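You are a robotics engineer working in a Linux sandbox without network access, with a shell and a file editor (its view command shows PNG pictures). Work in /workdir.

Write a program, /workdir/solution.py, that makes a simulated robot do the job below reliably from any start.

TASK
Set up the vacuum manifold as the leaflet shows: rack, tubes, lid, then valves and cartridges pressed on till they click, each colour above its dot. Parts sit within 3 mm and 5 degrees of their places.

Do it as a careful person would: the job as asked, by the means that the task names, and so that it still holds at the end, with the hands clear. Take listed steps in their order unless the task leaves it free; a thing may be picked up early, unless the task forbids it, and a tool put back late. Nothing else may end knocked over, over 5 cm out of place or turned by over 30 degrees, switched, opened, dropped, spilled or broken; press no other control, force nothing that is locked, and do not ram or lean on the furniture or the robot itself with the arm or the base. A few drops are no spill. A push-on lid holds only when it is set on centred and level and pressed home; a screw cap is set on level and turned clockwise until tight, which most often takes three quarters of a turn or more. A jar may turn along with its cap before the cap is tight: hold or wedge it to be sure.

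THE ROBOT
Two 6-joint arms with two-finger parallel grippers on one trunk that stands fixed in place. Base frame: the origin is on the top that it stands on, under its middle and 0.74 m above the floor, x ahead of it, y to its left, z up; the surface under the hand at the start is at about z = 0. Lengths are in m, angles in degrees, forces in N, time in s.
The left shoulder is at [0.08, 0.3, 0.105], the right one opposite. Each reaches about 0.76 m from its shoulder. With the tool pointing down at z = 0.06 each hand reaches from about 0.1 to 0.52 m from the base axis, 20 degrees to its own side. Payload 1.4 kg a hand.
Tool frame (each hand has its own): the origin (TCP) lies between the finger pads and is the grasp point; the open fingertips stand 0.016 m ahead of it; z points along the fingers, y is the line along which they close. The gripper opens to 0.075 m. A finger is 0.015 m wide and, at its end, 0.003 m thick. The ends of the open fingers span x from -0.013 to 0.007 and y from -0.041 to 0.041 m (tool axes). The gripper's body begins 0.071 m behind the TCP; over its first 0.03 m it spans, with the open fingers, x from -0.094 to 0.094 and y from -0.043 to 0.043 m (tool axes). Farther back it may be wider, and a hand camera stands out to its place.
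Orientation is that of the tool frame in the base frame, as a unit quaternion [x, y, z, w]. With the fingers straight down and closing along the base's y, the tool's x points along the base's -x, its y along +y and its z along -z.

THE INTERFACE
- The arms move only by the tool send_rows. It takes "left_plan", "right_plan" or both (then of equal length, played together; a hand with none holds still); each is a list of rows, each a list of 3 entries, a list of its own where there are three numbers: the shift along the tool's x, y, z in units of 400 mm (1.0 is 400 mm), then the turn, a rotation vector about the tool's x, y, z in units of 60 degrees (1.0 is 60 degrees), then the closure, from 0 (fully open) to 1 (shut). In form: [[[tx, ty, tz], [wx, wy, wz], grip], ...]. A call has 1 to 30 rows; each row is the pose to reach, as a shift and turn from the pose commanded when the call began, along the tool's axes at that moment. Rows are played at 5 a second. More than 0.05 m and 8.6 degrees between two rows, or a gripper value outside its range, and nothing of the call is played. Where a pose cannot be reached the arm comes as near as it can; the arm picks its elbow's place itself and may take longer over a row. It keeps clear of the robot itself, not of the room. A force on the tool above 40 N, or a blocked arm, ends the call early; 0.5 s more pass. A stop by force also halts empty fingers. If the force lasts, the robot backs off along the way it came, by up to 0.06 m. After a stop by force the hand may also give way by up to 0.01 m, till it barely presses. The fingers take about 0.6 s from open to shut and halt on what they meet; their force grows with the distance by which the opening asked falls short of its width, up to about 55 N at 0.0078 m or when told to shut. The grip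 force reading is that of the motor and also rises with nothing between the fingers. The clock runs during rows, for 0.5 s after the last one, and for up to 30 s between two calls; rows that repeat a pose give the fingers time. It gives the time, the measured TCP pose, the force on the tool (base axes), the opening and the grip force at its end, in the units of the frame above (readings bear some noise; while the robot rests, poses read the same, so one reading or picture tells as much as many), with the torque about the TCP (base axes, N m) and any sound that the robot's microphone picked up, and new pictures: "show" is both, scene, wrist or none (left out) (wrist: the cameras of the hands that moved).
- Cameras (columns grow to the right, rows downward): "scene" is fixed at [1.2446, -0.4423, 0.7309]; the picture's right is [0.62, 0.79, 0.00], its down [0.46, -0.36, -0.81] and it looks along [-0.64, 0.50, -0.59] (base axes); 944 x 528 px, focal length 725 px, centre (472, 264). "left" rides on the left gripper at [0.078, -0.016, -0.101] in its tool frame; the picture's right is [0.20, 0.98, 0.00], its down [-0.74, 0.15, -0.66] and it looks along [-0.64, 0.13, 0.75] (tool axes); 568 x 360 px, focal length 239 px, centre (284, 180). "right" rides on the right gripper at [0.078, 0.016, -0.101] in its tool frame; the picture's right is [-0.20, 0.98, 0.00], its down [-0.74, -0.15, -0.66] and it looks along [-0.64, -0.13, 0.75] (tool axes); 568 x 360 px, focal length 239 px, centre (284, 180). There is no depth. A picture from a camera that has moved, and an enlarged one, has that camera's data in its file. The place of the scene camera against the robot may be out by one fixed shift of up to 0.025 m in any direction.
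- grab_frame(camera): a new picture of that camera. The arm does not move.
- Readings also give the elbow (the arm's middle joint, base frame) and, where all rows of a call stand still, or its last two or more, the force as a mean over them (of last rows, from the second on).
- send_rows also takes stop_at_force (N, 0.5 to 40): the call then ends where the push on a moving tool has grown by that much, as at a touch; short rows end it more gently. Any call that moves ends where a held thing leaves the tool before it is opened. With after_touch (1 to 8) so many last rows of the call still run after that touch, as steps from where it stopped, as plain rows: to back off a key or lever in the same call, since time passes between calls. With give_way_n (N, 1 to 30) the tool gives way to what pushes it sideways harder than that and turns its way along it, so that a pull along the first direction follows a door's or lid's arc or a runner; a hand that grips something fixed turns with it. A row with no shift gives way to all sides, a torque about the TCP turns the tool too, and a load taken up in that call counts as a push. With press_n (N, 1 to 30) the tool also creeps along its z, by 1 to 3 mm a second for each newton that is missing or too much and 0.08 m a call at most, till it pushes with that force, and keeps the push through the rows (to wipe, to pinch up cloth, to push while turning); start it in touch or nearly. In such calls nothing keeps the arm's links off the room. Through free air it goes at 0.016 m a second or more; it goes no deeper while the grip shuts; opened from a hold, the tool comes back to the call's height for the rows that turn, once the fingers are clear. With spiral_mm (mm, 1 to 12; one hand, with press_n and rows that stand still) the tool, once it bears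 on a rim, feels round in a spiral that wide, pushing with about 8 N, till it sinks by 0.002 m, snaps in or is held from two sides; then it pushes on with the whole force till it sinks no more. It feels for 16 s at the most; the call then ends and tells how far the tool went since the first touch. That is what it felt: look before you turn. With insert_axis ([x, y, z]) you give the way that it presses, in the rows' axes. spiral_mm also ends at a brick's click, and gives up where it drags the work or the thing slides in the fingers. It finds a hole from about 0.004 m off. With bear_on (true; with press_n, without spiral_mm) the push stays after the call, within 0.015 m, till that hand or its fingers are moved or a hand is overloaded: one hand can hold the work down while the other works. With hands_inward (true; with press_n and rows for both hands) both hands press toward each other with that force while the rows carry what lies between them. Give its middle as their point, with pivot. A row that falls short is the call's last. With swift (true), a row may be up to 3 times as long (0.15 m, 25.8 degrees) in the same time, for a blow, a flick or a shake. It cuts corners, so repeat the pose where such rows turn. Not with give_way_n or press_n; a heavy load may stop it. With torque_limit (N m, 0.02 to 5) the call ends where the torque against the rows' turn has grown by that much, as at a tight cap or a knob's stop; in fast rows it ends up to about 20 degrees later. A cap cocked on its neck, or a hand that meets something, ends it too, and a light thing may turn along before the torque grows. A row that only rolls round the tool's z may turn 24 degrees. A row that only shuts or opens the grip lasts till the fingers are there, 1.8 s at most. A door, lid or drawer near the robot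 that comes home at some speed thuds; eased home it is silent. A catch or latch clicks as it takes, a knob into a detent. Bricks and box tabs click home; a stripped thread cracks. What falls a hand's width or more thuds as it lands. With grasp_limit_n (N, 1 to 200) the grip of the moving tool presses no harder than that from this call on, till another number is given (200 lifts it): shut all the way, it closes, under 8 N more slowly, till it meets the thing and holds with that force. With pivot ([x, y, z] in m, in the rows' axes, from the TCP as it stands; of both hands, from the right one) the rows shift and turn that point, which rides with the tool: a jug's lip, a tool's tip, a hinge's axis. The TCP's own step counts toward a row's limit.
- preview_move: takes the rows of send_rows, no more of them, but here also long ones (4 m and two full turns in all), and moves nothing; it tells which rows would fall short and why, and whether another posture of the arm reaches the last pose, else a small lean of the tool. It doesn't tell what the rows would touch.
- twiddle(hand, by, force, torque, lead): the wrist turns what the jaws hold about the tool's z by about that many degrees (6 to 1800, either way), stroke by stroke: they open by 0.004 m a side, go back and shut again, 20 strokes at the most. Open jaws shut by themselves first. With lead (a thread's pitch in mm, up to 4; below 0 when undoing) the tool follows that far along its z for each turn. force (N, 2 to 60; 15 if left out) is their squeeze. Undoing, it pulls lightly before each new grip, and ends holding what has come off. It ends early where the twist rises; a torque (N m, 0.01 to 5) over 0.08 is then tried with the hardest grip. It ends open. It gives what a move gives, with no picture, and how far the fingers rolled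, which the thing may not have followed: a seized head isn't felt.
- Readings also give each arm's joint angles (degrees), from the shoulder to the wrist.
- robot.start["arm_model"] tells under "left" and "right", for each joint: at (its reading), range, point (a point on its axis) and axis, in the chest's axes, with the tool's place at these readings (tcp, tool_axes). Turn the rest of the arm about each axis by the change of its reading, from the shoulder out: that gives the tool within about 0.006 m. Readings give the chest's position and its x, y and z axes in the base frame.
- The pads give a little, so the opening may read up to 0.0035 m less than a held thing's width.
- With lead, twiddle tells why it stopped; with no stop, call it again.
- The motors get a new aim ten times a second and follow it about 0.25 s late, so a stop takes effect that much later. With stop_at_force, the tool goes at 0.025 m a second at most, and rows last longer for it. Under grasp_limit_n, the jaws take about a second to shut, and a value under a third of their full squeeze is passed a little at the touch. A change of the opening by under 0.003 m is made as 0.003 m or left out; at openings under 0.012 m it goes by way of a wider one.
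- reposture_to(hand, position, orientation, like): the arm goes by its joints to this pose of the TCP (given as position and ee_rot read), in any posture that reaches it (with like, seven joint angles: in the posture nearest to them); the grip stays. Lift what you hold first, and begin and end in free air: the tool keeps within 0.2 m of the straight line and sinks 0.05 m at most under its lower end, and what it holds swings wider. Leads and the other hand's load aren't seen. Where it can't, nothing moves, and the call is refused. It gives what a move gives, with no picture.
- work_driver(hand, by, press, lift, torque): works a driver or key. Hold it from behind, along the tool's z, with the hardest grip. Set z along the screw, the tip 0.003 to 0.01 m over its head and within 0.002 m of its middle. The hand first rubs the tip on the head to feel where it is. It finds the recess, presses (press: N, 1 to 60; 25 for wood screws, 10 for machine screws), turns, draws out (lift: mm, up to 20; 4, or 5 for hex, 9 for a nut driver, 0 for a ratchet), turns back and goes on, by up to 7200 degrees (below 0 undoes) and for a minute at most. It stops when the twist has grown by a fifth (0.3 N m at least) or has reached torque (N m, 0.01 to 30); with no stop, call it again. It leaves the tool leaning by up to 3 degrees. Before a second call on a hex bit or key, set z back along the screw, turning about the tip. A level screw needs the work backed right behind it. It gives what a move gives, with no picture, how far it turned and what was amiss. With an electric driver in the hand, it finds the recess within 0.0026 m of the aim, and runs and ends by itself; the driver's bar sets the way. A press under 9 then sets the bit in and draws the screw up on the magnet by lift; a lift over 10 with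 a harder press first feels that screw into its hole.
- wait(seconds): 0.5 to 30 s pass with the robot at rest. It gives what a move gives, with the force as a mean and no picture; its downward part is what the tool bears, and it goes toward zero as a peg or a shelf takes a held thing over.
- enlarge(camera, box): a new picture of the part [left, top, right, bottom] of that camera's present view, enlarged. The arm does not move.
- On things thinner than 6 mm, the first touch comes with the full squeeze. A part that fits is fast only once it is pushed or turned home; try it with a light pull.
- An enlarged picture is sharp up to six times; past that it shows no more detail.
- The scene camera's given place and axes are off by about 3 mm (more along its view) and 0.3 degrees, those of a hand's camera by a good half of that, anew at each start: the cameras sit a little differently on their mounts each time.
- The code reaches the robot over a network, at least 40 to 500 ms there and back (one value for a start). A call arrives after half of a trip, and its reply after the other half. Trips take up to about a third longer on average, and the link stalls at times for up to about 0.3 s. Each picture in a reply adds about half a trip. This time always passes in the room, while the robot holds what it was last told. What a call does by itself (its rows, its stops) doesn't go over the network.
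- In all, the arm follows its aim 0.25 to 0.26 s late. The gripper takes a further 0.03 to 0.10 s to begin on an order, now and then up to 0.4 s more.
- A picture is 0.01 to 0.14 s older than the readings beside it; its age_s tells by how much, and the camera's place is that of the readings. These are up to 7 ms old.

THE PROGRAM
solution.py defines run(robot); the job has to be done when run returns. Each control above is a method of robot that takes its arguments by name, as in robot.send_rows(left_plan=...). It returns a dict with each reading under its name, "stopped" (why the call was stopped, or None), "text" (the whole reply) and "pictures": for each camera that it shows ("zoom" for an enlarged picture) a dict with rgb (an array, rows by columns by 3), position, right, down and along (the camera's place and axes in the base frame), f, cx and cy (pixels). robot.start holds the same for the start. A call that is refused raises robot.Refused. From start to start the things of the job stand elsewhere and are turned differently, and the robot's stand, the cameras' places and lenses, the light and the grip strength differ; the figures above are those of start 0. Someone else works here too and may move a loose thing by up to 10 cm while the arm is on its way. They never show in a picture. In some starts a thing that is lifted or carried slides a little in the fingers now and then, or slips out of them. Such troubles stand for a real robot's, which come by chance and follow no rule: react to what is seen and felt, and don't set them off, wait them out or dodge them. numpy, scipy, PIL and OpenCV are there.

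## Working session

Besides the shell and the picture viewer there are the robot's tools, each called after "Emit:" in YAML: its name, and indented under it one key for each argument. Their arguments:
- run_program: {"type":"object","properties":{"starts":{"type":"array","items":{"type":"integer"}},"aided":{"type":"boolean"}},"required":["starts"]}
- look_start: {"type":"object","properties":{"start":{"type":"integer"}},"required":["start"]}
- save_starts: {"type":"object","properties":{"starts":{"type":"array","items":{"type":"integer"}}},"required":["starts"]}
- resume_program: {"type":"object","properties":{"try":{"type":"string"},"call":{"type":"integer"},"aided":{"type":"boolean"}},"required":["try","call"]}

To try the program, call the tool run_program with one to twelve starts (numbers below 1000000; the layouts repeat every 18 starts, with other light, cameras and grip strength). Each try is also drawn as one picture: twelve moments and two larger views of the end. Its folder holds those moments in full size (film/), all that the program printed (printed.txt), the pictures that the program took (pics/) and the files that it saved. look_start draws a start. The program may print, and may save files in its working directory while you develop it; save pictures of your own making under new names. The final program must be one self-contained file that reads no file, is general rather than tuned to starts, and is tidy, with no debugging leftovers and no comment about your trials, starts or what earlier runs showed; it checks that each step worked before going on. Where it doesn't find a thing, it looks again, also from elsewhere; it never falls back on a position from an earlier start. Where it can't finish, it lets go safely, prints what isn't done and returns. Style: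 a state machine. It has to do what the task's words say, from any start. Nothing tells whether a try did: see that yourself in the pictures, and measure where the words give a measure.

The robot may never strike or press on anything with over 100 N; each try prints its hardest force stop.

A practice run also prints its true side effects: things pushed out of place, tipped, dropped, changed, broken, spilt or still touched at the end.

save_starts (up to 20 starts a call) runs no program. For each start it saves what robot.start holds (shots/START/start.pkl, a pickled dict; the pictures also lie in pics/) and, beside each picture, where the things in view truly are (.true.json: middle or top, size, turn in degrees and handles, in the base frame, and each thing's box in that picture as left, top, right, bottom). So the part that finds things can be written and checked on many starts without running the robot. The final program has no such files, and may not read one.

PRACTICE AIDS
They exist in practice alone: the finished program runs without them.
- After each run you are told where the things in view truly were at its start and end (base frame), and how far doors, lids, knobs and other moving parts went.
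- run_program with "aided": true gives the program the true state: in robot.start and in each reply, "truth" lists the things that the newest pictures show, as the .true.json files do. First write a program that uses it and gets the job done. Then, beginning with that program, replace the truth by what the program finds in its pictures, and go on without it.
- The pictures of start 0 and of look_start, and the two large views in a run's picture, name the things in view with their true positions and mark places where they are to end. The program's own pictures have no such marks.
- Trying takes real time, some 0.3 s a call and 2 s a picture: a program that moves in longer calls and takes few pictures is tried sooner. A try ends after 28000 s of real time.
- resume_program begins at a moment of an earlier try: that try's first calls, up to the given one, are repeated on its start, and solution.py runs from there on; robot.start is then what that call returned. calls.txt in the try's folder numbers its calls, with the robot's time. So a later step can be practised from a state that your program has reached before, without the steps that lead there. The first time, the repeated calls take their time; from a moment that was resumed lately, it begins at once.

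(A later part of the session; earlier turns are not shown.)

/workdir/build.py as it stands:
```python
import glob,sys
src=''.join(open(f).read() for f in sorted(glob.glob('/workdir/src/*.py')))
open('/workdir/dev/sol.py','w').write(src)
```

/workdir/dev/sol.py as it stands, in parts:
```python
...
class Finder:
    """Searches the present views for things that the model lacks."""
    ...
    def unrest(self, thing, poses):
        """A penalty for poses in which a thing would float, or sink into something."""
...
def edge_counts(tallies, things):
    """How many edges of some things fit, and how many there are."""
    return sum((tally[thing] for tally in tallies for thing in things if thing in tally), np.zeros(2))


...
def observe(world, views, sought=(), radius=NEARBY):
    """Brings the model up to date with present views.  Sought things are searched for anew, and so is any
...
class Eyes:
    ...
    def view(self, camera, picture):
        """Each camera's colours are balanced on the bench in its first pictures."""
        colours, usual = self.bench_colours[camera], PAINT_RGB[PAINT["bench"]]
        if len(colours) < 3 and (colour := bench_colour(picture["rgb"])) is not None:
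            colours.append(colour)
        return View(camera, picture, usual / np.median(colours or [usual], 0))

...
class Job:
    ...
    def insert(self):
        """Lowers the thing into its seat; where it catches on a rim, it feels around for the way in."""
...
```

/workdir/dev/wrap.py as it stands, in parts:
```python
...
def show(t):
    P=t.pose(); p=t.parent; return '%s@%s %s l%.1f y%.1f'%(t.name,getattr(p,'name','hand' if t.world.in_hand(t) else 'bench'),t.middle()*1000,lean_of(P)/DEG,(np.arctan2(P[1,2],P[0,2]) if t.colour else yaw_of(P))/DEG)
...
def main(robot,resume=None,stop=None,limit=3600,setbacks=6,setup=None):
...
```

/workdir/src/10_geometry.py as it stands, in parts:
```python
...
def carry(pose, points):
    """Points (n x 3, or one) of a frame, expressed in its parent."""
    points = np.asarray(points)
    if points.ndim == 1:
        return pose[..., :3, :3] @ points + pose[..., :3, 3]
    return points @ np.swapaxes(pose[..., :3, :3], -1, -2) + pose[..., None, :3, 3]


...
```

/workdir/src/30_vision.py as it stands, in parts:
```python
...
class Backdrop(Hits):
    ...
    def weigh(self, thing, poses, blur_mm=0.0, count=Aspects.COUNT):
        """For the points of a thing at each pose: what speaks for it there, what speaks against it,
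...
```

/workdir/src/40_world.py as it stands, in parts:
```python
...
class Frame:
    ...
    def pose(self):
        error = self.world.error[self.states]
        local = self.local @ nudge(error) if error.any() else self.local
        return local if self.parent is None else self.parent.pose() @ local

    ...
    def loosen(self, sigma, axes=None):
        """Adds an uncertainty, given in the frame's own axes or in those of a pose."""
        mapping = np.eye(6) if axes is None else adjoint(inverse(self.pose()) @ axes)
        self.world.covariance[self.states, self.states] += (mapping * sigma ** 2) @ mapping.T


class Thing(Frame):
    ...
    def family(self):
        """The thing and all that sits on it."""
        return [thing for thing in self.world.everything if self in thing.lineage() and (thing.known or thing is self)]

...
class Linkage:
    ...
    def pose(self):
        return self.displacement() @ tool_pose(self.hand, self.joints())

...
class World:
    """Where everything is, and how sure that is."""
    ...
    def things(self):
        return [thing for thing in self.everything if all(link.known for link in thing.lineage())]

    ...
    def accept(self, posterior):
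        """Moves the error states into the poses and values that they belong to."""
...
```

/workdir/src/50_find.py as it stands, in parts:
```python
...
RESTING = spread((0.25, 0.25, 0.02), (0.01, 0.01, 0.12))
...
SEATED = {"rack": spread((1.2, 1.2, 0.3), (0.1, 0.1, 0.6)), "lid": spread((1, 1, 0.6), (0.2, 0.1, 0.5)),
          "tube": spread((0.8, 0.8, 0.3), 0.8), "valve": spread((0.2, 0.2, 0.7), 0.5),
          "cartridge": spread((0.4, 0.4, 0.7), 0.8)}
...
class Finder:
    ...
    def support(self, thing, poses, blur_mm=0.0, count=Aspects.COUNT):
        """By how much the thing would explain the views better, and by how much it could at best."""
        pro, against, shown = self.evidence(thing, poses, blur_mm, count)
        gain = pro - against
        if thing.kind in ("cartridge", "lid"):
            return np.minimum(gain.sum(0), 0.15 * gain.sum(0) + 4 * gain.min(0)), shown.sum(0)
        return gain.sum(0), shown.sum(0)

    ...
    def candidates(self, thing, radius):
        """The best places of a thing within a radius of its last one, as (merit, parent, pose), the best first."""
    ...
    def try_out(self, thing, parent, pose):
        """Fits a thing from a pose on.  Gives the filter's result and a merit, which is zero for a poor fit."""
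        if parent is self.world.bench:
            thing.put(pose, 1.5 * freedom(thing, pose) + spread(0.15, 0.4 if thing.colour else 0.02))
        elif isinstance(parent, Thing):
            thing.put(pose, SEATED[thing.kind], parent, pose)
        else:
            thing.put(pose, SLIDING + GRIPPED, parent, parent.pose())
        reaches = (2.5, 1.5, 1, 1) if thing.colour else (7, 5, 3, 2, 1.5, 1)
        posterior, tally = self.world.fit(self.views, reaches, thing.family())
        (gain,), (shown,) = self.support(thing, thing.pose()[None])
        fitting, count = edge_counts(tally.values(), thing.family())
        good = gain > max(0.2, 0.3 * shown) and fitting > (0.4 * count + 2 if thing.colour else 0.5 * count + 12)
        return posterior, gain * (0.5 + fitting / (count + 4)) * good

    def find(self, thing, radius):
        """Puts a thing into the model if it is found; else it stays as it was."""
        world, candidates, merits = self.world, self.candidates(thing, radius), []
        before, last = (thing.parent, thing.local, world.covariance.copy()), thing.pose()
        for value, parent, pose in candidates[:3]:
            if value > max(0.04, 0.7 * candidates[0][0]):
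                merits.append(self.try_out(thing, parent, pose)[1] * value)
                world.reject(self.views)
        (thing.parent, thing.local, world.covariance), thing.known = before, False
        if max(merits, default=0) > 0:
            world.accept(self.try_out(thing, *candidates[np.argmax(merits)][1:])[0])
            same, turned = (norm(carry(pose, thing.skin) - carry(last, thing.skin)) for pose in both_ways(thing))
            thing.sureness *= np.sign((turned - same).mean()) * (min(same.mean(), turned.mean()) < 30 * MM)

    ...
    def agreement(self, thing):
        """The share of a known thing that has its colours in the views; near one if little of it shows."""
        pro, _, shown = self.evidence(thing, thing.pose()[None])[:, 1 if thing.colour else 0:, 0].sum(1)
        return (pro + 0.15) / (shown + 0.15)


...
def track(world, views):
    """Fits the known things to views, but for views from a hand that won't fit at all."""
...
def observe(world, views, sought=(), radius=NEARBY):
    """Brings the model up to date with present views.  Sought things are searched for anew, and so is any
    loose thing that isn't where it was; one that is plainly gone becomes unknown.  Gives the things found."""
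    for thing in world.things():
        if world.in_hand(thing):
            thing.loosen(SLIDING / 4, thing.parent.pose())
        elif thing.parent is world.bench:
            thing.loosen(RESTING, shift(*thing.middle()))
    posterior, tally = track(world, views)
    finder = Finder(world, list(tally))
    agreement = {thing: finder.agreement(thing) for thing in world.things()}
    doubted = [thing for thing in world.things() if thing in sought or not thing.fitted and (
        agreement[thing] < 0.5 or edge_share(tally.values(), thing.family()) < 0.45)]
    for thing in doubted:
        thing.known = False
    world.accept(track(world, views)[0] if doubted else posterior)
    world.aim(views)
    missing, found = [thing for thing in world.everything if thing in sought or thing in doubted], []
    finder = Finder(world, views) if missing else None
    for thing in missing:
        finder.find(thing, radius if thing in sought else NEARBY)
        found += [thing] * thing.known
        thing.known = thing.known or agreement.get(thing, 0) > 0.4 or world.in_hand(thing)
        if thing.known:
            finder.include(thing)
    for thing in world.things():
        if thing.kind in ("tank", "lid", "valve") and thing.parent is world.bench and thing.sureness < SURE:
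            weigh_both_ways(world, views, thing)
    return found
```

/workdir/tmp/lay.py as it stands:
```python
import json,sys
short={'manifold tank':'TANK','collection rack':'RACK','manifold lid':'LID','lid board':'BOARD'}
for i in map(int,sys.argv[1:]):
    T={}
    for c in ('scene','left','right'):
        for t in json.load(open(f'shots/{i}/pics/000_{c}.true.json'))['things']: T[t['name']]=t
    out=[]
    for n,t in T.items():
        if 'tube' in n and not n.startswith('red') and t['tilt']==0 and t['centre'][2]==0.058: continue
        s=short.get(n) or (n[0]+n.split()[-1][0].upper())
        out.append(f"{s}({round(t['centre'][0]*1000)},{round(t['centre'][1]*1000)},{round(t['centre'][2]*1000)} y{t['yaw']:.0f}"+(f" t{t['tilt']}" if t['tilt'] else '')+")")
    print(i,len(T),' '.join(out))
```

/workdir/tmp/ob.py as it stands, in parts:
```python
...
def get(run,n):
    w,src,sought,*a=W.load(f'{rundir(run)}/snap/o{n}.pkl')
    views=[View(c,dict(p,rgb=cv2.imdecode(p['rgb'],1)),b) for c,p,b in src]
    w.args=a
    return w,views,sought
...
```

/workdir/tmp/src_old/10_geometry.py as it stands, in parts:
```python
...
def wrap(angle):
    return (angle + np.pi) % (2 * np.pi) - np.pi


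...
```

View /workdir/start0/pics/000_scene.png

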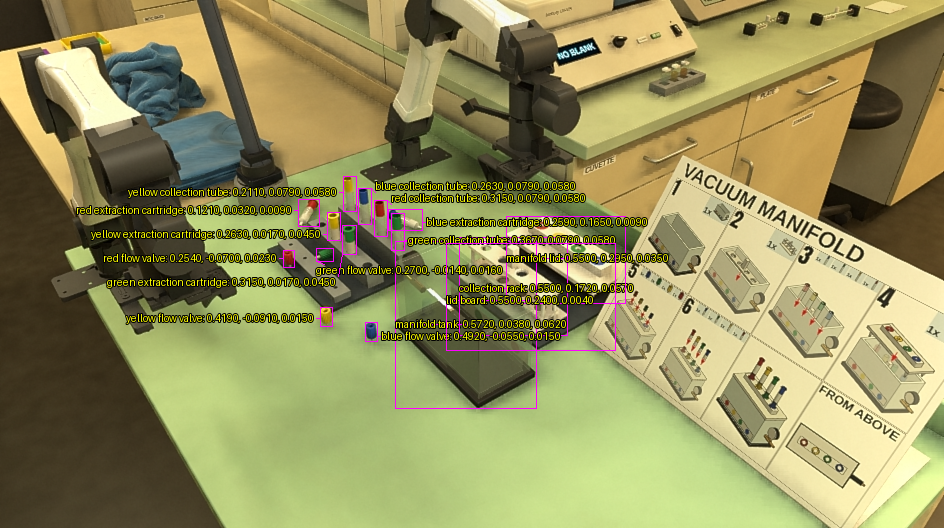

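```bash
cd /workdir && python3 build.py && python3 tmp/ob.py -v 10_14:80 9_14:326 9_17:16 && python3 tmp/lay.py 0 1 2 3 4 5 6 7 8 9 10 11 12 13 14 15 16 17 | cut -c1-260 | head -80
```

```text
 cand tank 0.10 [623. -35.  62.] 0; 0.02 [451. -71.  62.] 0; -0.01 [501.  19.  62.] 0; -0.01 [475. -22.  62.] 0;
found [] sure {'tank': 10}
10_14 80 3.4s ['blue valve@hand [666.7 -41.8 156.2] l4.7 y7.1 [ 0.2 -0.  -0.1  0.   0.2 -0. ]']
 cand lid -0.04 [606. -25. 125.] 0; -0.06 [749. -51.  32.] 10; -0.13 [ 720. -127.   28.] 7; -0.14 [722. -81.  27.] 7;
found [] sure {'tank': 58, 'yellow valve': 26, 'blue valve': 7}
9_14 326 3.0s ['lid@tank [605.8 -25.5 123.7] l0.0 y-8.4']
 cand stand 0.01 [319.  74.  23.] 0; 0.00 [297.  33.  23.] 0; 0.00 [301.  24.  23.] 0; 0.00 [301.  64.  23.] 0;
 cand rack 0.49 [540. 170.  57.] 3; 0.33 [548. 192.  54.] 7; 0.31 [476. 168.  56.] 6; 0.30 [545. 199.  48.] 4;
 cand green tube 0.36 [425. 172.   8.] 90; 0.34 [365.  82.  58.] 0; 0.33 [459. 103.   8.] 90; 0.32 [414.  99.  19.] 104;
found ['rack', 'green tube'] sure {'tank': 50, 'lid': 44}
9_17 16 2.7s ['tank@bench [611.1  45.2  62. ] l0.0 y4.0', 'rack@bench [539.4 171.   59.6] l1.5 y-1.0', 'green tube@stand [364.2  82.1  58. ] l0.5 y162.2']
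0 16 TANK(572,38,62 y178) RACK(550,172,57 y0) LID(550,295,35 y0) rT(315,79,58 y0) rV(254,-70,23 y129) rC(121,32,9 y-137 t87) yV(419,-91,15 y-178) yC(263,17,45 y0) gV(270,-14,16 y-1 t90) gC(315,17,45 y0) bV(492,-55,15 y156) bC(259,165,9 y-76 t87) BOARD(550,240,
1 16 TANK(590,1,62 y-6) RACK(515,132,57 y178) LID(548,361,31 y-1 t7) rT(316,82,58 y0) rV(264,-42,27 y0) rC(347,-117,9 y-55 t88) yV(396,-119,8 y136 t90) yC(264,20,45 y0) gV(243,-98,15 y-78) gC(316,20,45 y0) bV(151,143,15 y-114) bC(257,223,9 y-68 t87) BOARD(550,
2 16 TANK(662,-51,62 y3) RACK(600,143,57 y109) LID(525,338,31 y172 t7) rT(316,82,58 y0) rV(280,-10,16 y4 t90) rC(123,56,9 y36 t87) yV(346,-101,8 y4 t90) yC(264,20,45 y0) gV(237,-89,15 y2) gC(316,20,45 y0) bV(334,262,15 y144) bC(152,102,9 y6 t87) BOARD(554,222,
3 16 TANK(637,49,62 y-2) RACK(550,172,57 y0) LID(440,329,31 y153 t3) rT(316,82,58 y0) rV(295,-88,15 y177) rC(131,139,9 y-21 t87) yV(346,-10,16 y174 t90) yC(264,20,45 y0) gV(212,-42,27 y0) gC(316,20,45 y0) bV(153,81,8 y-89 t90) bC(231,-124,9 y-2 t87) BOARD(550,
4 16 TANK(605,26,62 y11) RACK(550,172,57 y0) LID(220,289,27 y-67) rT(316,82,58 y0) rV(270,-67,23 y104) rC(455,85,9 y-13 t87) yV(351,-9,23 y-126) yC(235,-11,21 y91 t77) gV(306,-85,15 y-51) gC(249,51,17 y86 t88) bV(159,43,15 y37) bC(375,-128,9 y-33 t87) BOARD(55
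5 16 TANK(620,-28,62 y35) RACK(550,172,57 y0) LID(535,338,35 y16) rT(305,93,58 y0) rV(264,-111,8 y-21 t90) rC(141,-37,9 y-140 t87) yV(421,-54,15 y67) yC(253,31,45 y0) gV(207,-113,15 y161) gC(305,31,45 y0) bV(163,121,15 y25) bC(405,176,9 y150 t88) BOARD(550,240
6 16 TANK(629,9,62 y3) RACK(556,145,57 y-13) LID(514,315,31 y168 t3) rT(317,80,58 y0) rV(209,-72,23 y-139) rC(314,250,9 y57 t87) yV(363,-88,15 y-17) yC(265,17,45 y0) gV(280,-108,15 y68) gC(317,18,45 y0) bV(428,-120,15 y-180) bC(126,122,9 y-66 t87) BOARD(553,22
7 16 TANK(470,0,62 y0) RACK(459,147,57 y29) LID(470,322,35 y164) rT(216,82,58 y0) rV(190,-96,15 y67) rC(285,173,9 y-101 t88) yV(261,-105,15 y137) yC(126,44,17 y-91 t88) gV(167,-8,23 y-168) gC(216,20,45 y0) bV(320,106,15 y-96) bC(21,115,9 y65 t87) BOARD(450,240
8 16 TANK(613,-28,62 y110) RACK(550,172,57 y0) LID(531,315,35 y167) rT(316,82,58 y0) rV(264,-42,27 y0) rC(197,154,9 y-154 t87) yV(385,-97,15 y118) yC(264,20,45 y0) gV(308,-66,23 y43) gC(316,20,45 y0) bV(395,226,15 y25) bC(346,271,9 y-139 t87) BOARD(550,240,4 y
9 16 TANK(628,17,62 y2) RACK(550,172,57 y0) LID(427,331,31 y159 t3) rT(316,82,58 y0) rV(272,-100,8 y89 t90) rC(291,205,9 y178 t87) yV(410,-66,15 y137) yC(264,20,45 y0) gV(291,-85,9 y41 t96) gC(298,-12,22 y-63 t76) bV(412,149,15 y90) bC(213,201,9 y-132 t87) BOA
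10 16 TANK(570,0,62 y0) RACK(579,174,57 y124) LID(209,289,27 y74) rT(316,82,58 y0) rV(244,-68,23 y68) rC(173,-130,9 y-45 t87) yV(408,-45,9 y99 t98) yC(264,20,45 y0) gV(220,-100,15 y-169) gC(316,20,45 y0) bV(469,-99,15 y45) bC(431,71,9 y177 t88) BOARD(540,243,4
11 16 TANK(605,-32,62 y-100) RACK(550,172,57 y0) LID(474,358,31 y175 t7) rT(316,82,58 y0) rV(243,-10,16 y180 t90) rC(470,70,9 y-168 t87) yV(435,-92,15 y172) yC(264,20,45 y0) gV(286,-97,15 y-82) gC(316,20,45 y0) bV(483,-119,15 y-35) bC(203,184,9 y35 t87) BOARD(
12 16 TANK(590,-49,62 y175) RACK(550,172,57 y0) LID(550,295,35 y0) rT(316,82,58 y0) rV(216,-105,15 y-24) rC(609,74,9 y20 t87) yV(369,-7,23 y-45) yC(264,20,45 y0) gV(265,-116,8 y1 t90) gC(280,44,17 y91 t88) bV(168,76,15 y-131) bC(389,152,9 y-111 t87) BOARD(550,
13 16 TANK(584,2,62 y2) RACK(543,153,57 y-162) LID(385,338,31 y175 t3) rT(316,82,58 y0) rV(261,-73,23 y-3) rC(116,55,9 y166 t87) yV(433,-29,8 y106 t90) yC(264,20,45 y0) gV(219,-13,23 y43) gC(316,20,45 y0) bV(359,224,15 y-48) bC(158,-122,9 y151 t87) BOARD(536,2
14 16 TANK(632,-30,62 y-8) RACK(550,172,57 y0) LID(550,295,35 y0) rT(304,88,58 y4) rV(193,-89,8 y51 t90) rC(406,33,9 y4 t88) yV(365,-76,15 y175) yC(235,-36,28 y168 t90) gV(224,-114,15 y-51) gC(308,26,45 y4) bV(277,210,15 y84) bC(118,4,9 y4 t87) BOARD(550,240,4
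15 16 TANK(629,2,62 y6) RACK(532,143,57 y-170) LID(542,341,35 y-158) rT(316,82,58 y0) rV(255,-98,15 y-49) rC(154,16,9 y-174 t87) yV(432,-56,15 y-67) yC(264,20,45 y0) gV(308,-101,15 y61) gC(316,20,45 y0) bV(308,240,15 y-117) bC(151,-101,9 y-94 t87) BOARD(550,24
16 16 TANK(590,7,62 y-6) RACK(573,135,57 y176) LID(500,326,31 y149 t3) rT(316,82,58 y0) rV(293,-99,15 y1) rC(439,-108,9 y94 t87) yV(337,-93,15 y135) yC(264,20,45 y0) gV(199,-118,8 y176 t90) gC(316,20,45 y0) bV(416,43,15 y-17) bC(123,66,9 y-35 t88) BOARD(550,24
17 16 TANK(613,44,62 y4) RACK(545,172,57 y-1) LID(446,298,31 y178 t3) rT(316,82,58 y0) rV(276,-93,15 y-87) rC(207,-126,9 y142 t87) yV(431,-25,8 y-91 t90) yC(264,20,45 y0) gV(212,-42,27 y0) gC(316,20,45 y0) bV(292,222,15 y-141) bC(158,-117,9 y-24 t87) BOARD(546
```

View /workdir/tmp/m.png

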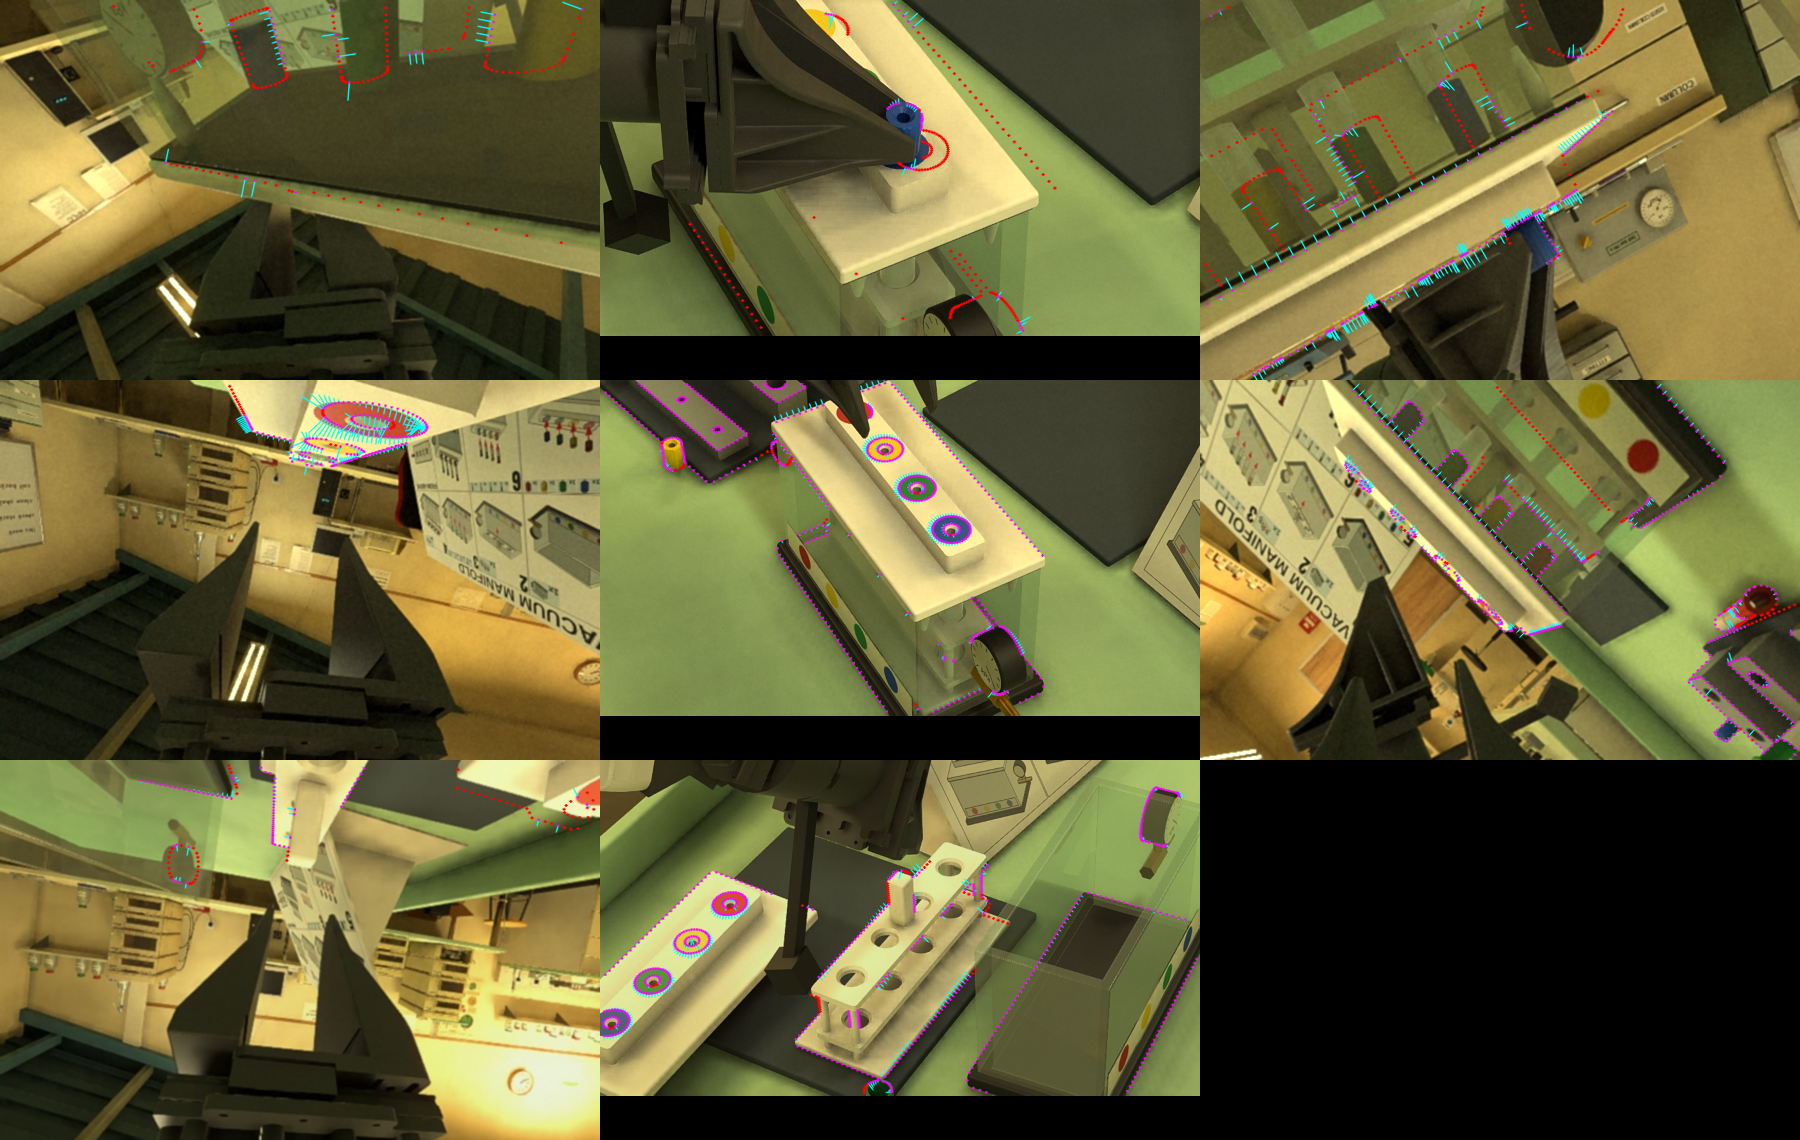

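```bash
cd /workdir && cat > tmp/ev.py <<'E'
from ob import *
oc=Finder.candidates
def cand(self,th,*a):
    c=oc(self,th,*a)
    for m,_,P in c[:2]:
        print(' cand',th.name,'%.2f'%m,(carry(P,th.centre)*1000).round(),'unrest',self.unrest(th,P[None]))
        for b in self.backdrops:
            *terms,col=b.weigh(th,P[None]); print('    ',b.view.camera,'plain',np.array([(t*~col).sum() for t in terms]),'col',np.array([(t*col).sum() for t in terms]))
    return c
Finder.candidates=cand
ot=Finder.try_out
def to(self,th,p,P):
    r=ot(self,th,p,P); print('   try',W.show(th),'merit %.2f'%r[1]); return r
Finder.try_out=to
of=World.fit
def fit(self,*a,**k):
    r=of(self,*a,**k); print('   fit',[(v.camera,edge_counts([t],self.things())) for v,t in r[1].items()]); return r
World.fit=fit
np.set_printoptions(precision=2)
for a in sys.argv[1:]:
    run,ns=a.split(':')
    for n in ns.split(','):
        w,views,sought=get(run,n); print(run,n,[t.name for t in observe(w,views,sought,*w.args)])
E
python3 tmp/ev.py 10_14:80 9_14:326 9_17:16
```

```text
   fit [('right', array([ 63., 188.])), ('scene', array([  8., 164.])), ('left', array([182., 399.]))]
   fit [('scene', array([ 34., 207.])), ('left', array([132., 376.]))]
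   fit [('scene', array([ 31., 204.]))]
   fit [('right', array([ 2., 25.])), ('scene', array([23., 31.])), ('left', array([23., 29.]))]
 cand tank 0.10 [623. -35.  62.] unrest [0.]
     right plain [0.04 0.07 0.18] col [0.04 0.01 0.12]
     scene plain [0.21 0.03 0.36] col [0.04 0.01 0.04]
     left plain [0.21 0.14 0.33] col [0.05 0.06 0.17]
 cand tank 0.02 [451. -71.  62.] unrest [0.]
     right plain [0. 0. 0.] col [0. 0. 0.]
     scene plain [0.01 0.01 0.02] col [0. 0. 0.]
     left plain [0.02 0.01 0.02] col [0. 0. 0.]
   fit [('right', array([103., 185.])), ('scene', array([ 77., 121.])), ('left', array([178., 394.]))]
   try tank@bench [623.21 -35.38  62.19] l0.1 y-10.4 merit 0.00
10_14 80 []
   fit [('left', array([189., 207.])), ('scene', array([572., 634.])), ('right', array([439., 568.]))]
   fit [('left', array([ 1., 30.])), ('scene', array([350., 715.])), ('right', array([295., 454.]))]
   fit [('scene', array([351., 712.])), ('right', array([295., 454.]))]
 cand lid -0.04 [606. -25. 125.] unrest [0.]
     left plain [0.31 0.19 0.41] col [0.06 0.1  0.26]
     scene plain [0.64 0.18 0.74] col [0.19 0.   0.22]
     right plain [0.55 0.44 0.8 ] col [0.02 0.1  0.21]
 cand lid -0.06 [749. -51.  32.] unrest [0.]
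     left plain [0.03 0.03 0.04] col [0.   0.02 0.03]
     scene plain [0.04 0.09 0.18] col [0.01 0.02 0.05]
     right plain [0. 0. 0.] col [0. 0. 0.]
9_14 326 []
   fit [('left', array([ 19., 109.])), ('scene', array([406., 554.]))]
   fit [('scene', array([413., 554.]))]
   fit [('left', array([19., 56.])), ('scene', array([277., 342.]))]
 cand stand 0.01 [319.  74.  23.] unrest [0.]
     left plain [0. 0. 0.] col [0. 0. 0.]
     scene plain [0.01 0.   0.01] col [0. 0. 0.]
 cand stand 0.00 [297.  33.  23.] unrest [0.]
     left plain [0. 0. 0.] col [0. 0. 0.]
     scene plain [0. 0. 0.] col [0. 0. 0.]
 cand rack 0.49 [540. 170.  57.] unrest [0.]
     left plain [0.22 0.11 0.26] col [0. 0. 0.]
     scene plain [0.74 0.07 1.03] col [0. 0. 0.]
 cand rack 0.33 [548. 192.  54.] unrest [0.]
     left plain [0.29 0.1  0.39] col [0. 0. 0.]
     scene plain [0.56 0.13 0.92] col [0. 0. 0.]
   fit [('left', array([45., 49.])), ('scene', array([125., 201.]))]
   try rack@bench [539.38 170.96  59.6 ] l1.5 y-1.0 merit 0.93
   fit [('left', array([45., 49.])), ('scene', array([125., 201.]))]
   try rack@bench [539.38 170.96  59.6 ] l1.5 y-1.0 merit 0.93
 cand green tube 0.36 [425. 172.   8.] unrest [0.]
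     left plain [0. 0. 0.] col [0. 0. 0.]
     scene plain [0. 0. 0.] col [0.46 0.   0.76]
 cand green tube 0.34 [365.  82.  58.] unrest [0.94]
     left plain [0. 0. 0.] col [0. 0. 0.]
     scene plain [0. 0. 0.] col [0.31 0.   0.32]
   fit [('left', array([0., 0.])), ('scene', array([ 1., 26.]))]
   try green tube@bench [425.34 170.4    7.82] l90.0 y-68.5 merit 0.00
   fit [('left', array([0., 0.])), ('scene', array([11., 19.]))]
   try green tube@stand [364.21  82.05  57.95] l0.5 y162.2 merit 0.27
   fit [('left', array([0., 0.])), ('scene', array([ 4., 27.]))]
   try green tube@bench [458.65 103.21   7.82] l90.0 y119.2 merit 0.00
   fit [('left', array([0., 0.])), ('scene', array([11., 19.]))]
   try green tube@stand [364.21  82.05  57.95] l0.5 y162.2 merit 0.27
9_17 16 ['rack', 'green tube']
```

```bash
cd /workdir && python3 - <<'E'
import re
p='src/50_find.py'; s=open(p).read()
s=s.replace('''        reaches = (2.5, 1.5, 1, 1) if thing.colour else (7, 5, 3, 2, 1.5, 1)
        posterior, tally = self.world.fit(self.views, reaches, thing.family())
        (gain,), (shown,) = self.support(thing, thing.pose()[None])
        fitting, count = edge_counts(tally.values(), thing.family())
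        good = gain > max(0.2, 0.3 * shown) and fitting > (0.4 * count + 2 if thing.colour else 0.5 * count + 12)
        return posterior, gain * (0.5 + fitting / (count + 4)) * good
''','''        for member in set(thing.family()) - {thing}:
            member.loosen(SEATED.get(member.kind, RESTING))
        reaches = (2.5, 1.5, 1, 1) if thing.colour else (7, 5, 3, 2, 1.5, 1)
        posterior, tally = self.world.fit(self.views, reaches, thing.family())
        (gain,), (shown,) = self.support(thing, thing.pose()[None])
        fitting, count = edge_counts(tally.values(), thing.family())
        if fitting > 0.45 * count + 40 and self.agreement(thing) > 0.5:
            gain = max(gain, 0.21, 0.31 * shown)
        good = gain > max(0.2, 0.3 * shown) and fitting > (0.4 * count + 2 if thing.colour else 0.45 * count + 15)
        return posterior, gain * (0.5 + fitting / (count + 4)) * good
''')
s=s.replace('''            if value > max(0.04, 0.7 * candidates[0][0]):
                merits.append(self.try_out(thing, parent, pose)[1] * value)
''','''            if value > (max(0.04, 0.7 * candidates[0][0]) if merits else -0.2):
                merits.append(self.try_out(thing, parent, pose)[1] * max(value, 0.04))
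''')
s=s.replace("world.accept(track(world, views)[0] if doubted else posterior)","world.accept(track(world, list(tally))[0] if doubted else posterior)")
open(p,'w').write(s)
E
python3 build.py && python3 tmp/ev.py 10_14:80 9_14:326 9_17:16 | grep -v plain
cat > solution.py <<'E'
import sys; sys.path.insert(0,'/workdir/dev')
import wrap
def run(robot): wrap.main(robot,limit=3000,setbacks=5)
E
```

```text
   fit [('right', array([ 63., 188.])), ('scene', array([  8., 164.])), ('left', array([182., 399.]))]
   fit [('scene', array([ 34., 207.])), ('left', array([132., 376.]))]
   fit [('scene', array([ 31., 204.]))]
   fit [('scene', array([23., 28.]))]
 cand tank 0.09 [623. -35.  62.] unrest [0.]
 cand tank 0.02 [499.  20.  62.] unrest [0.]
   fit [('right', array([112., 191.])), ('scene', array([126., 128.])), ('left', array([204., 369.]))]
   try tank@bench [623.11 -35.31  62.16] l0.1 y-10.3 merit 0.42
   fit [('right', array([112., 191.])), ('scene', array([126., 128.])), ('left', array([204., 369.]))]
   try tank@bench [623.11 -35.31  62.16] l0.1 y-10.3 merit 0.42
10_14 80 ['tank']
   fit [('left', array([189., 207.])), ('scene', array([572., 634.])), ('right', array([439., 568.]))]
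   fit [('left', array([ 1., 30.])), ('scene', array([350., 715.])), ('right', array([295., 454.]))]
   fit [('scene', array([351., 712.])), ('right', array([295., 454.]))]
 cand lid -0.04 [606. -25. 125.] unrest [0.]
 cand lid -0.06 [749. -51.  32.] unrest [0.]
   fit [('left', array([189., 207.])), ('scene', array([241., 276.])), ('right', array([126., 166.]))]
   try lid@tank [605.9  -25.64 123.78] l0.2 y-8.5 merit 1.35
   fit [('left', array([189., 207.])), ('scene', array([241., 276.])), ('right', array([126., 166.]))]
   try lid@tank [605.9  -25.64 123.78] l0.2 y-8.5 merit 1.35
9_14 326 ['lid']
   fit [('left', array([ 19., 109.])), ('scene', array([406., 554.]))]
   fit [('scene', array([413., 554.]))]
   fit [('scene', array([276., 343.]))]
 cand stand 0.04 [352.  85.  23.] unrest [0.]
 cand stand 0.00 [298.  33.  23.] unrest [0.]
   fit [('left', array([0., 0.])), ('scene', array([ 34., 223.]))]
   try stand@bench [351.2   81.14  22.97] l0.0 y-91.0 merit 0.00
 cand rack 0.49 [541. 171.  57.] unrest [0.]
 cand rack 0.34 [543. 185.  59.] unrest [0.]
   fit [('left', array([46., 51.])), ('scene', array([112., 199.]))]
   try rack@bench [542.   173.24  55.79] l1.7 y-1.1 merit 0.87
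   fit [('left', array([46., 51.])), ('scene', array([112., 199.]))]
   try rack@bench [542.   173.24  55.79] l1.7 y-1.1 merit 0.87
 cand green tube 0.37 [424. 172.   8.] unrest [0.]
 cand green tube 0.34 [365.  82.  58.] unrest [0.94]
   fit [('left', array([0., 0.])), ('scene', array([ 1., 27.]))]
   try green tube@bench [424.24 171.24   7.82] l90.0 y-66.3 merit 0.00
   fit [('left', array([0., 0.])), ('scene', array([10., 18.]))]
   try green tube@stand [364.06  82.56  57.96] l0.5 y168.7 merit 0.25
   fit [('left', array([0., 0.])), ('scene', array([ 3., 25.]))]
   try green tube@bench [458.24 102.53   7.82] l90.0 y119.1 merit 0.00
   fit [('left', array([0., 0.])), ('scene', array([10., 18.]))]
   try green tube@stand [364.06  82.56  57.96] l0.5 y168.7 merit 0.25
9_17 16 ['rack', 'green tube']
```

Emit:
run_program:
  starts: [0,1,5,15,16,14]
  aided: true

```text
start 0: the program ran to its end; ended at 1457 s after 667 calls; force stops 0; side effects: none; picture: runs/014_start0/film.png
truly, at the start (base frame, m): manifold tank middle [0.572, 0.038, 0.062], turned 178.0 degrees; collection rack middle [0.55, 0.172, 0.057], turned 0.0 degrees; manifold lid middle [0.55, 0.295, 0.035], turned 0.0 degrees; red collection tube middle [0.315, 0.079, 0.058], turned 0.0 degrees; yellow collection tube middle [0.211, 0.079, 0.058], turned 0.0 degrees; green collection tube middle [0.367, 0.079, 0.058], turned 0.0 degrees; blue collection tube middle [0.263, 0.079, 0.058], turned 0.0 degrees; red flow valve middle [0.254, -0.07, 0.023], turned 129.0 degrees; red extraction cartridge middle [0.121, 0.032, 0.009], turned -137.0 degrees; yellow flow valve middle [0.419, -0.091, 0.015], turned -178.0 degrees; yellow extraction cartridge middle [0.263, 0.017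, 0.045], turned 0.0 degrees; green flow valve middle [0.27, -0.014, 0.016], turned -1.0 degrees; green extraction cartridge middle [0.315, 0.017, 0.045], turned 0.0 degrees; blue flow valve middle [0.492, -0.055, 0.015], turned 156.0 degrees; blue extraction cartridge middle [0.259, 0.165, 0.009], turned -76.0 degrees; lid board middle [0.55, 0.24, 0.004], turned 0.0 degrees
truly, at the end (base frame, m): manifold tank middle [0.572, 0.038, 0.062], turned 178.0 degrees; collection rack middle [0.595, 0.038, 0.061], turned -3.0 degrees; manifold lid middle [0.595, 0.038, 0.125], turned 178.0 degrees; red collection tube middle [0.66, 0.034, 0.067], turned -23.0 degrees; yellow collection tube middle [0.618, 0.036, 0.067], turned -3.0 degrees; green collection tube middle [0.574, 0.039, 0.067], turned 45.0 degrees; blue collection tube middle [0.528, 0.041, 0.067], turned 62.0 degrees; red flow valve middle [0.661, 0.035, 0.158], turned -38.0 degrees; red extraction cartridge middle [0.661, 0.035, 0.201], turned 141.0 degrees; yellow flow valve middle [0.617, 0.037, 0.158], turned 163.0 degrees; yellow extraction cartridge middle [0.617, 0.037, 0.201], turned -39.0 degrees; green flow valve middle [0.573, 0.039, 0.157], turned -92.0 degrees; green extraction cartridge middle [0.573, 0.039, 0.201], turned 39.0 degrees; blue flow valve middle [0.529, 0.041, 0.157], turned 157.0 degrees; blue extraction cartridge middle [0.529, 0.04, 0.201], turned 63.0 degrees; spectrophotometer wavelength dial middle [0.226, 0.745, 0.215], turned to -0.0 degrees (shut 0.0, open 150.0)
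truly, parts that move: spectrophotometer wavelength dial turns from 0 (shut) to 150 (open) degrees: -0 at the start, -0 to -0 on the way, -0 at the end
Setback: a pose is out of the left arm's reach
Setback: a pose is out of the left arm's reach
Setback: a pose is out of the left arm's reach
The manifold is set up.

start 1: the program ran to its end; ended at 1177 s after 608 calls; force stops 0; side effects: none; picture: runs/014_start1/film.png
truly, at the start (base frame, m): manifold tank middle [0.59, 0.001, 0.062], turned -6.0 degrees; collection rack middle [0.515, 0.132, 0.057], turned 178.0 degrees; manifold lid middle [0.548, 0.361, 0.031], turned -1.0 degrees; red collection tube middle [0.316, 0.082, 0.058], turned 0.0 degrees; yellow collection tube middle [0.212, 0.082, 0.058], turned 0.0 degrees; green collection tube middle [0.368, 0.082, 0.058], turned 0.0 degrees; blue collection tube middle [0.264, 0.082, 0.058], turned 0.0 degrees; red flow valve middle [0.264, -0.042, 0.027], turned 0.0 degrees; red extraction cartridge middle [0.347, -0.117, 0.009], turned -55.0 degrees; yellow flow valve middle [0.396, -0.119, 0.008], turned 136.0 degrees; yellow extraction cartridge middle [0.264, 0.02, 0.045], turned 0.0 degrees; green flow valve middle [0.243, -0.098, 0.015], turned -78.0 degrees; green extraction cartridge middle [0.316, 0.02, 0.045], turned 0.0 degrees; blue flow valve middle [0.151, 0.143, 0.015], turned -114.0 degrees; blue extraction cartridge middle [0.257, 0.223, 0.009], turned -68.0 degrees; lid board middle [0.55, 0.24, 0.004], turned 0.0 degrees
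truly, at the end (base frame, m): manifold tank middle [0.59, 0.001, 0.062], turned -6.0 degrees; collection rack middle [0.567, 0.003, 0.061], turned 173.0 degrees; manifold lid middle [0.567, 0.003, 0.125], turned -6.0 degrees; red collection tube middle [0.502, 0.011, 0.067], turned 24.0 degrees; yellow collection tube middle [0.546, 0.006, 0.067], turned 46.0 degrees; green collection tube middle [0.59, 0.001, 0.067], turned 26.0 degrees; blue collection tube middle [0.633, -0.004, 0.067], turned -32.0 degrees; red flow valve middle [0.501, 0.01, 0.157], turned -8.0 degrees; red extraction cartridge middle [0.501, 0.01, 0.201], turned 137.0 degrees; yellow flow valve middle [0.545, 0.005, 0.157], turned -56.0 degrees; yellow extraction cartridge middle [0.545, 0.005, 0.201], turned -51.0 degrees; green flow valve middle [0.589, 0.0, 0.157], turned -56.0 degrees; green extraction cartridge middle [0.589, 0.0, 0.201], turned -42.0 degrees; blue flow valve middle [0.632, -0.005, 0.158], turned 2.0 degrees; blue extraction cartridge middle [0.632, -0.005, 0.201], turned 61.0 degrees; spectrophotometer wavelength dial middle [0.226, 0.745, 0.215], turned to -0.0 degrees (shut 0.0, open 150.0)
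truly, parts that move: spectrophotometer wavelength dial turns from 0 (shut) to 150 (open) degrees: -0 at the start, -0 to -0 on the way, -0 at the end
Setback: a pose is out of the left arm's reach
Setback: the right arm stopped in row 10 (right hand): the held thing left the tool; the commanded pose is now the measured one
The manifold is set up.

start 5: the program ran to its end; ended at 1208 s after 605 calls; force stops 0; side effects: none; picture: runs/014_start5/film.png
truly, at the start (base frame, m): manifold tank middle [0.62, -0.028, 0.062], turned 35.0 degrees; collection rack middle [0.55, 0.172, 0.057], turned 0.0 degrees; manifold lid middle [0.535, 0.338, 0.035], turned 16.0 degrees; red collection tube middle [0.305, 0.093, 0.058], turned 0.0 degrees; yellow collection tube middle [0.201, 0.093, 0.058], turned 0.0 degrees; green collection tube middle [0.357, 0.093, 0.058], turned 0.0 degrees; blue collection tube middle [0.253, 0.093, 0.058], turned 0.0 degrees; red flow valve middle [0.264, -0.111, 0.008], turned -21.0 degrees; red extraction cartridge middle [0.141, -0.037, 0.009], turned -140.0 degrees; yellow flow valve middle [0.421, -0.054, 0.015], turned 67.0 degrees; yellow extraction cartridge middle [0.253, 0.031, 0.045], turned 0.0 degrees; green flow valve middle [0.207, -0.113, 0.015], turned 161.0 degrees; green extraction cartridge middle [0.305, 0.031, 0.045], turned 0.0 degrees; blue flow valve middle [0.163, 0.121, 0.015], turned 25.0 degrees; blue extraction cartridge middle [0.405, 0.176, 0.009], turned 150.0 degrees; lid board middle [0.55, 0.24, 0.004], turned 0.0 degrees
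truly, at the end (base frame, m): manifold tank middle [0.621, -0.028, 0.062], turned 35.0 degrees; collection rack middle [0.603, -0.041, 0.061], turned 35.0 degrees; manifold lid middle [0.603, -0.041, 0.125], turned 35.0 degrees; red collection tube middle [0.549, -0.078, 0.067], turned -25.0 degrees; yellow collection tube middle [0.586, -0.053, 0.067], turned -39.0 degrees; red flow valve middle [0.549, -0.079, 0.157], turned -82.0 degrees; red extraction cartridge middle [0.548, -0.079, 0.201], turned 112.0 degrees; yellow flow valve middle [0.585, -0.054, 0.157], turned 47.0 degrees; yellow extraction cartridge middle [0.585, -0.054, 0.201], turned -18.0 degrees; green flow valve middle [0.621, -0.028, 0.158], turned 93.0 degrees; green extraction cartridge middle [0.621, -0.028, 0.201], turned -145.0 degrees; blue flow valve middle [0.657, -0.003, 0.158], turned 4.0 degrees; blue extraction cartridge middle [0.657, -0.003, 0.201], turned -108.0 degrees; cartridge board middle [0.279, 0.03, 0.023], turned 0.0 degrees; spectrophotometer wavelength dial middle [0.226, 0.745, 0.215], turned to -0.0 degrees (shut 0.0, open 150.0); lid board middle [0.55, 0.24, 0.004], turned 0.0 degrees
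truly, parts that move: spectrophotometer wavelength dial turns from 0 (shut) to 150 (open) degrees: -0 at the start, -0 to -0 on the way, -0 at the end
The manifold is set up.

start 15: the program ran to its end; ended at 1135 s after 527 calls; force stops 0; side effects: wj cart yellow is still touched; picture: runs/014_start15/film.png
truly, at the start (base frame, m): manifold tank middle [0.629, 0.002, 0.062], turned 6.0 degrees; collection rack middle [0.532, 0.143, 0.057], turned -170.0 degrees; manifold lid middle [0.542, 0.341, 0.035], turned -158.0 degrees; red collection tube middle [0.316, 0.082, 0.058], turned 0.0 degrees; yellow collection tube middle [0.212, 0.082, 0.058], turned 0.0 degrees; green collection tube middle [0.368, 0.082, 0.058], turned 0.0 degrees; blue collection tube middle [0.264, 0.082, 0.058], turned 0.0 degrees; red flow valve middle [0.255, -0.098, 0.015], turned -49.0 degrees; red extraction cartridge middle [0.154, 0.016, 0.009], turned -174.0 degrees; yellow flow valve middle [0.432, -0.056, 0.015], turned -67.0 degrees; yellow extraction cartridge middle [0.264, 0.02, 0.045], turned 0.0 degrees; green flow valve middle [0.308, -0.101, 0.015], turned 61.0 degrees; green extraction cartridge middle [0.316, 0.02, 0.045], turned 0.0 degrees; blue flow valve middle [0.308, 0.24, 0.015], turned -117.0 degrees; blue extraction cartridge middle [0.151, -0.101, 0.009], turned -94.0 degrees; lid board middle [0.55, 0.24, 0.004], turned 0.0 degrees
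truly, at the end (base frame, m): manifold tank middle [0.629, 0.002, 0.062], turned 6.0 degrees; collection rack middle [0.605, 0.0, 0.061], turned -175.0 degrees; manifold lid middle [0.606, 0.0, 0.125], turned 6.0 degrees; red flow valve middle [0.54, -0.007, 0.158], turned -47.0 degrees; red extraction cartridge middle [0.154, 0.016, 0.009], turned -174.0 degrees; yellow flow valve middle [0.584, -0.002, 0.158], turned -68.0 degrees; yellow extraction cartridge middle [0.264, 0.02, 0.096], turned 0.0 degrees; green flow valve middle [0.628, 0.003, 0.157], turned 22.0 degrees; green extraction cartridge middle [0.628, 0.002, 0.201], turned -158.0 degrees; blue flow valve middle [0.672, 0.007, 0.158], turned -100.0 degrees; blue extraction cartridge middle [0.671, 0.007, 0.201], turned 143.0 degrees; cartridge board middle [0.29, 0.02, 0.023], turned 0.0 degrees; lid board middle [0.55, 0.24, 0.004], turned 0.0 degrees; manifold leaflet middle [0.913, 0.202, 0.133], turned 0.0 degrees
truly, parts that move: spectrophotometer wavelength dial turns from 0 (shut) to 150 (open) degrees: -0 at the start, -0 to -0 on the way, -0 at the end
Setback: the left arm stopped in row 6 (left hand): the held thing left the tool; the commanded pose is now the measured one
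Setback: the right arm has no free path
Setback: the right arm has no free path
Setback: the right arm has no free path
Setback: the right arm has no free path
Setback: the right arm has no free path

start 16: the program ran to its end; ended at 1454 s after 674 calls; force stops 0; side effects: none; picture: runs/014_start16/film.png
truly, at the start (base frame, m): manifold tank middle [0.59, 0.007, 0.062], turned -6.0 degrees; collection rack middle [0.573, 0.135, 0.057], turned 176.0 degrees; manifold lid middle [0.5, 0.326, 0.031], turned 149.0 degrees; red collection tube middle [0.316, 0.082, 0.058], turned 0.0 degrees; yellow collection tube middle [0.212, 0.082, 0.058], turned 0.0 degrees; green collection tube middle [0.368, 0.082, 0.058], turned 0.0 degrees; blue collection tube middle [0.264, 0.082, 0.058], turned 0.0 degrees; red flow valve middle [0.293, -0.099, 0.015], turned 1.0 degrees; red extraction cartridge middle [0.439, -0.108, 0.009], turned 94.0 degrees; yellow flow valve middle [0.337, -0.093, 0.015], turned 135.0 degrees; yellow extraction cartridge middle [0.264, 0.02, 0.045], turned 0.0 degrees; green flow valve middle [0.199, -0.118, 0.008], turned 176.0 degrees; green extraction cartridge middle [0.316, 0.02, 0.045], turned 0.0 degrees; blue flow valve middle [0.416, 0.043, 0.015], turned -17.0 degrees; blue extraction cartridge middle [0.123, 0.066, 0.009], turned -35.0 degrees; lid board middle [0.55, 0.24, 0.004], turned 0.0 degrees
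truly, at the end (base frame, m): manifold tank middle [0.59, 0.007, 0.062], turned -6.0 degrees; collection rack middle [0.567, 0.009, 0.061], turned 174.0 degrees; manifold lid middle [0.566, 0.01, 0.125], turned -6.0 degrees; red collection tube middle [0.502, 0.015, 0.067], turned 26.0 degrees; yellow collection tube middle [0.545, 0.012, 0.067], turned 43.0 degrees; green collection tube middle [0.589, 0.007, 0.067], turned 34.0 degrees; blue collection tube middle [0.632, 0.002, 0.067], turned -19.0 degrees; red flow valve middle [0.501, 0.016, 0.157], turned 1.0 degrees; red extraction cartridge middle [0.501, 0.016, 0.201], turned 177.0 degrees; yellow flow valve middle [0.545, 0.012, 0.157], turned 145.0 degrees; yellow extraction cartridge middle [0.545, 0.012, 0.201], turned 41.0 degrees; green flow valve middle [0.588, 0.008, 0.158], turned 149.0 degrees; green extraction cartridge middle [0.588, 0.008, 0.201], turned -86.0 degrees; blue flow valve middle [0.632, 0.004, 0.158], turned -4.0 degrees; blue extraction cartridge middle [0.632, 0.004, 0.201], turned -97.0 degrees; spectrophotometer wavelength dial middle [0.226, 0.745, 0.215], turned to -0.0 degrees (shut 0.0, open 150.0)
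truly, parts that move: spectrophotometer wavelength dial turns from 0 (shut) to 150 (open) degrees: -0 at the start, -0 to -0 on the way, -0 at the end; cuvette drawer slides from 0 (shut) to 368 (open) mm: 0 at the start, 0 to 0 on the way, 0 at the end
Setback: a pose is out of the left arm's reach
Setback: the fingers missed the red tube
Setback: a pose is out of the left arm's reach
Setback: the fingers missed the blue valve
The manifold is set up.

start 14: the program ran to its end; ended at 454 s after 179 calls; force stops 0; side effects: none; picture: runs/014_start14/film.png
truly, at the start (base frame, m): manifold tank middle [0.632, -0.03, 0.062], turned -8.0 degrees; collection rack middle [0.55, 0.172, 0.057], turned 0.0 degrees; manifold lid middle [0.55, 0.295, 0.035], turned 0.0 degrees; red collection tube middle [0.304, 0.088, 0.058], turned 4.0 degrees; yellow collection tube middle [0.2, 0.081, 0.058], turned 4.0 degrees; green collection tube middle [0.356, 0.091, 0.058], turned 4.0 degrees; blue collection tube middle [0.252, 0.085, 0.058], turned 4.0 degrees; red flow valve middle [0.193, -0.089, 0.008], turned 51.0 degrees; red extraction cartridge middle [0.406, 0.033, 0.009], turned 4.0 degrees; yellow flow valve middle [0.365, -0.076, 0.015], turned 175.0 degrees; yellow extraction cartridge middle [0.235, -0.036, 0.028], turned 168.0 degrees; green flow valve middle [0.224, -0.114, 0.015], turned -51.0 degrees; green extraction cartridge middle [0.308, 0.026, 0.045], turned 4.0 degrees; blue flow valve middle [0.277, 0.21, 0.015], turned 84.0 degrees; blue extraction cartridge middle [0.118, 0.004, 0.009], turned 4.0 degrees; lid board middle [0.55, 0.24, 0.004], turned 0.0 degrees
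truly, at the end (base frame, m): manifold tank middle [0.632, -0.03, 0.062], turned -8.0 degrees; collection rack middle [0.609, -0.028, 0.061], turned -9.0 degrees; manifold lid middle [0.55, 0.295, 0.035], turned 0.0 degrees; red collection tube middle [0.304, 0.088, 0.058], turned 4.0 degrees; yellow collection tube middle [0.2, 0.081, 0.058], turned 4.0 degrees; green collection tube middle [0.356, 0.091, 0.058], turned 4.0 degrees; blue collection tube middle [0.252, 0.085, 0.058], turned 4.0 degrees; red flow valve middle [0.193, -0.089, 0.008], turned 51.0 degrees; red extraction cartridge middle [0.406, 0.033, 0.009], turned 4.0 degrees; yellow flow valve middle [0.365, -0.076, 0.015], turned 175.0 degrees; yellow extraction cartridge middle [0.235, -0.036, 0.028], turned 168.0 degrees; green flow valve middle [0.224, -0.114, 0.015], turned -51.0 degrees; green extraction cartridge middle [0.308, 0.026, 0.045], turned 4.0 degrees; blue flow valve middle [0.277, 0.21, 0.015], turned 84.0 degrees; blue extraction cartridge middle [0.675, -0.038, 0.068], turned 6.0 degrees; lid board middle [0.55, 0.24, 0.004], turned 0.0 degrees
truly, parts that move: spectrophotometer wavelength dial turns from 0 (shut) to 150 (open) degrees: -0 at the start, -0 to -0 on the way, -0 at the end
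Setback: the left arm stopped in row 5 (left hand): the held thing left the tool; the commanded pose is now the measured one
Setback: the blue tube doesn't sit in its place
The blue tube can't be put in place.
Not in place: blue tube, green tube, yellow tube, red tube, lid, blue valve, green valve, yellow valve, red valve, blue cartridge, green cartridge, yellow cartridge, red cartridge
```

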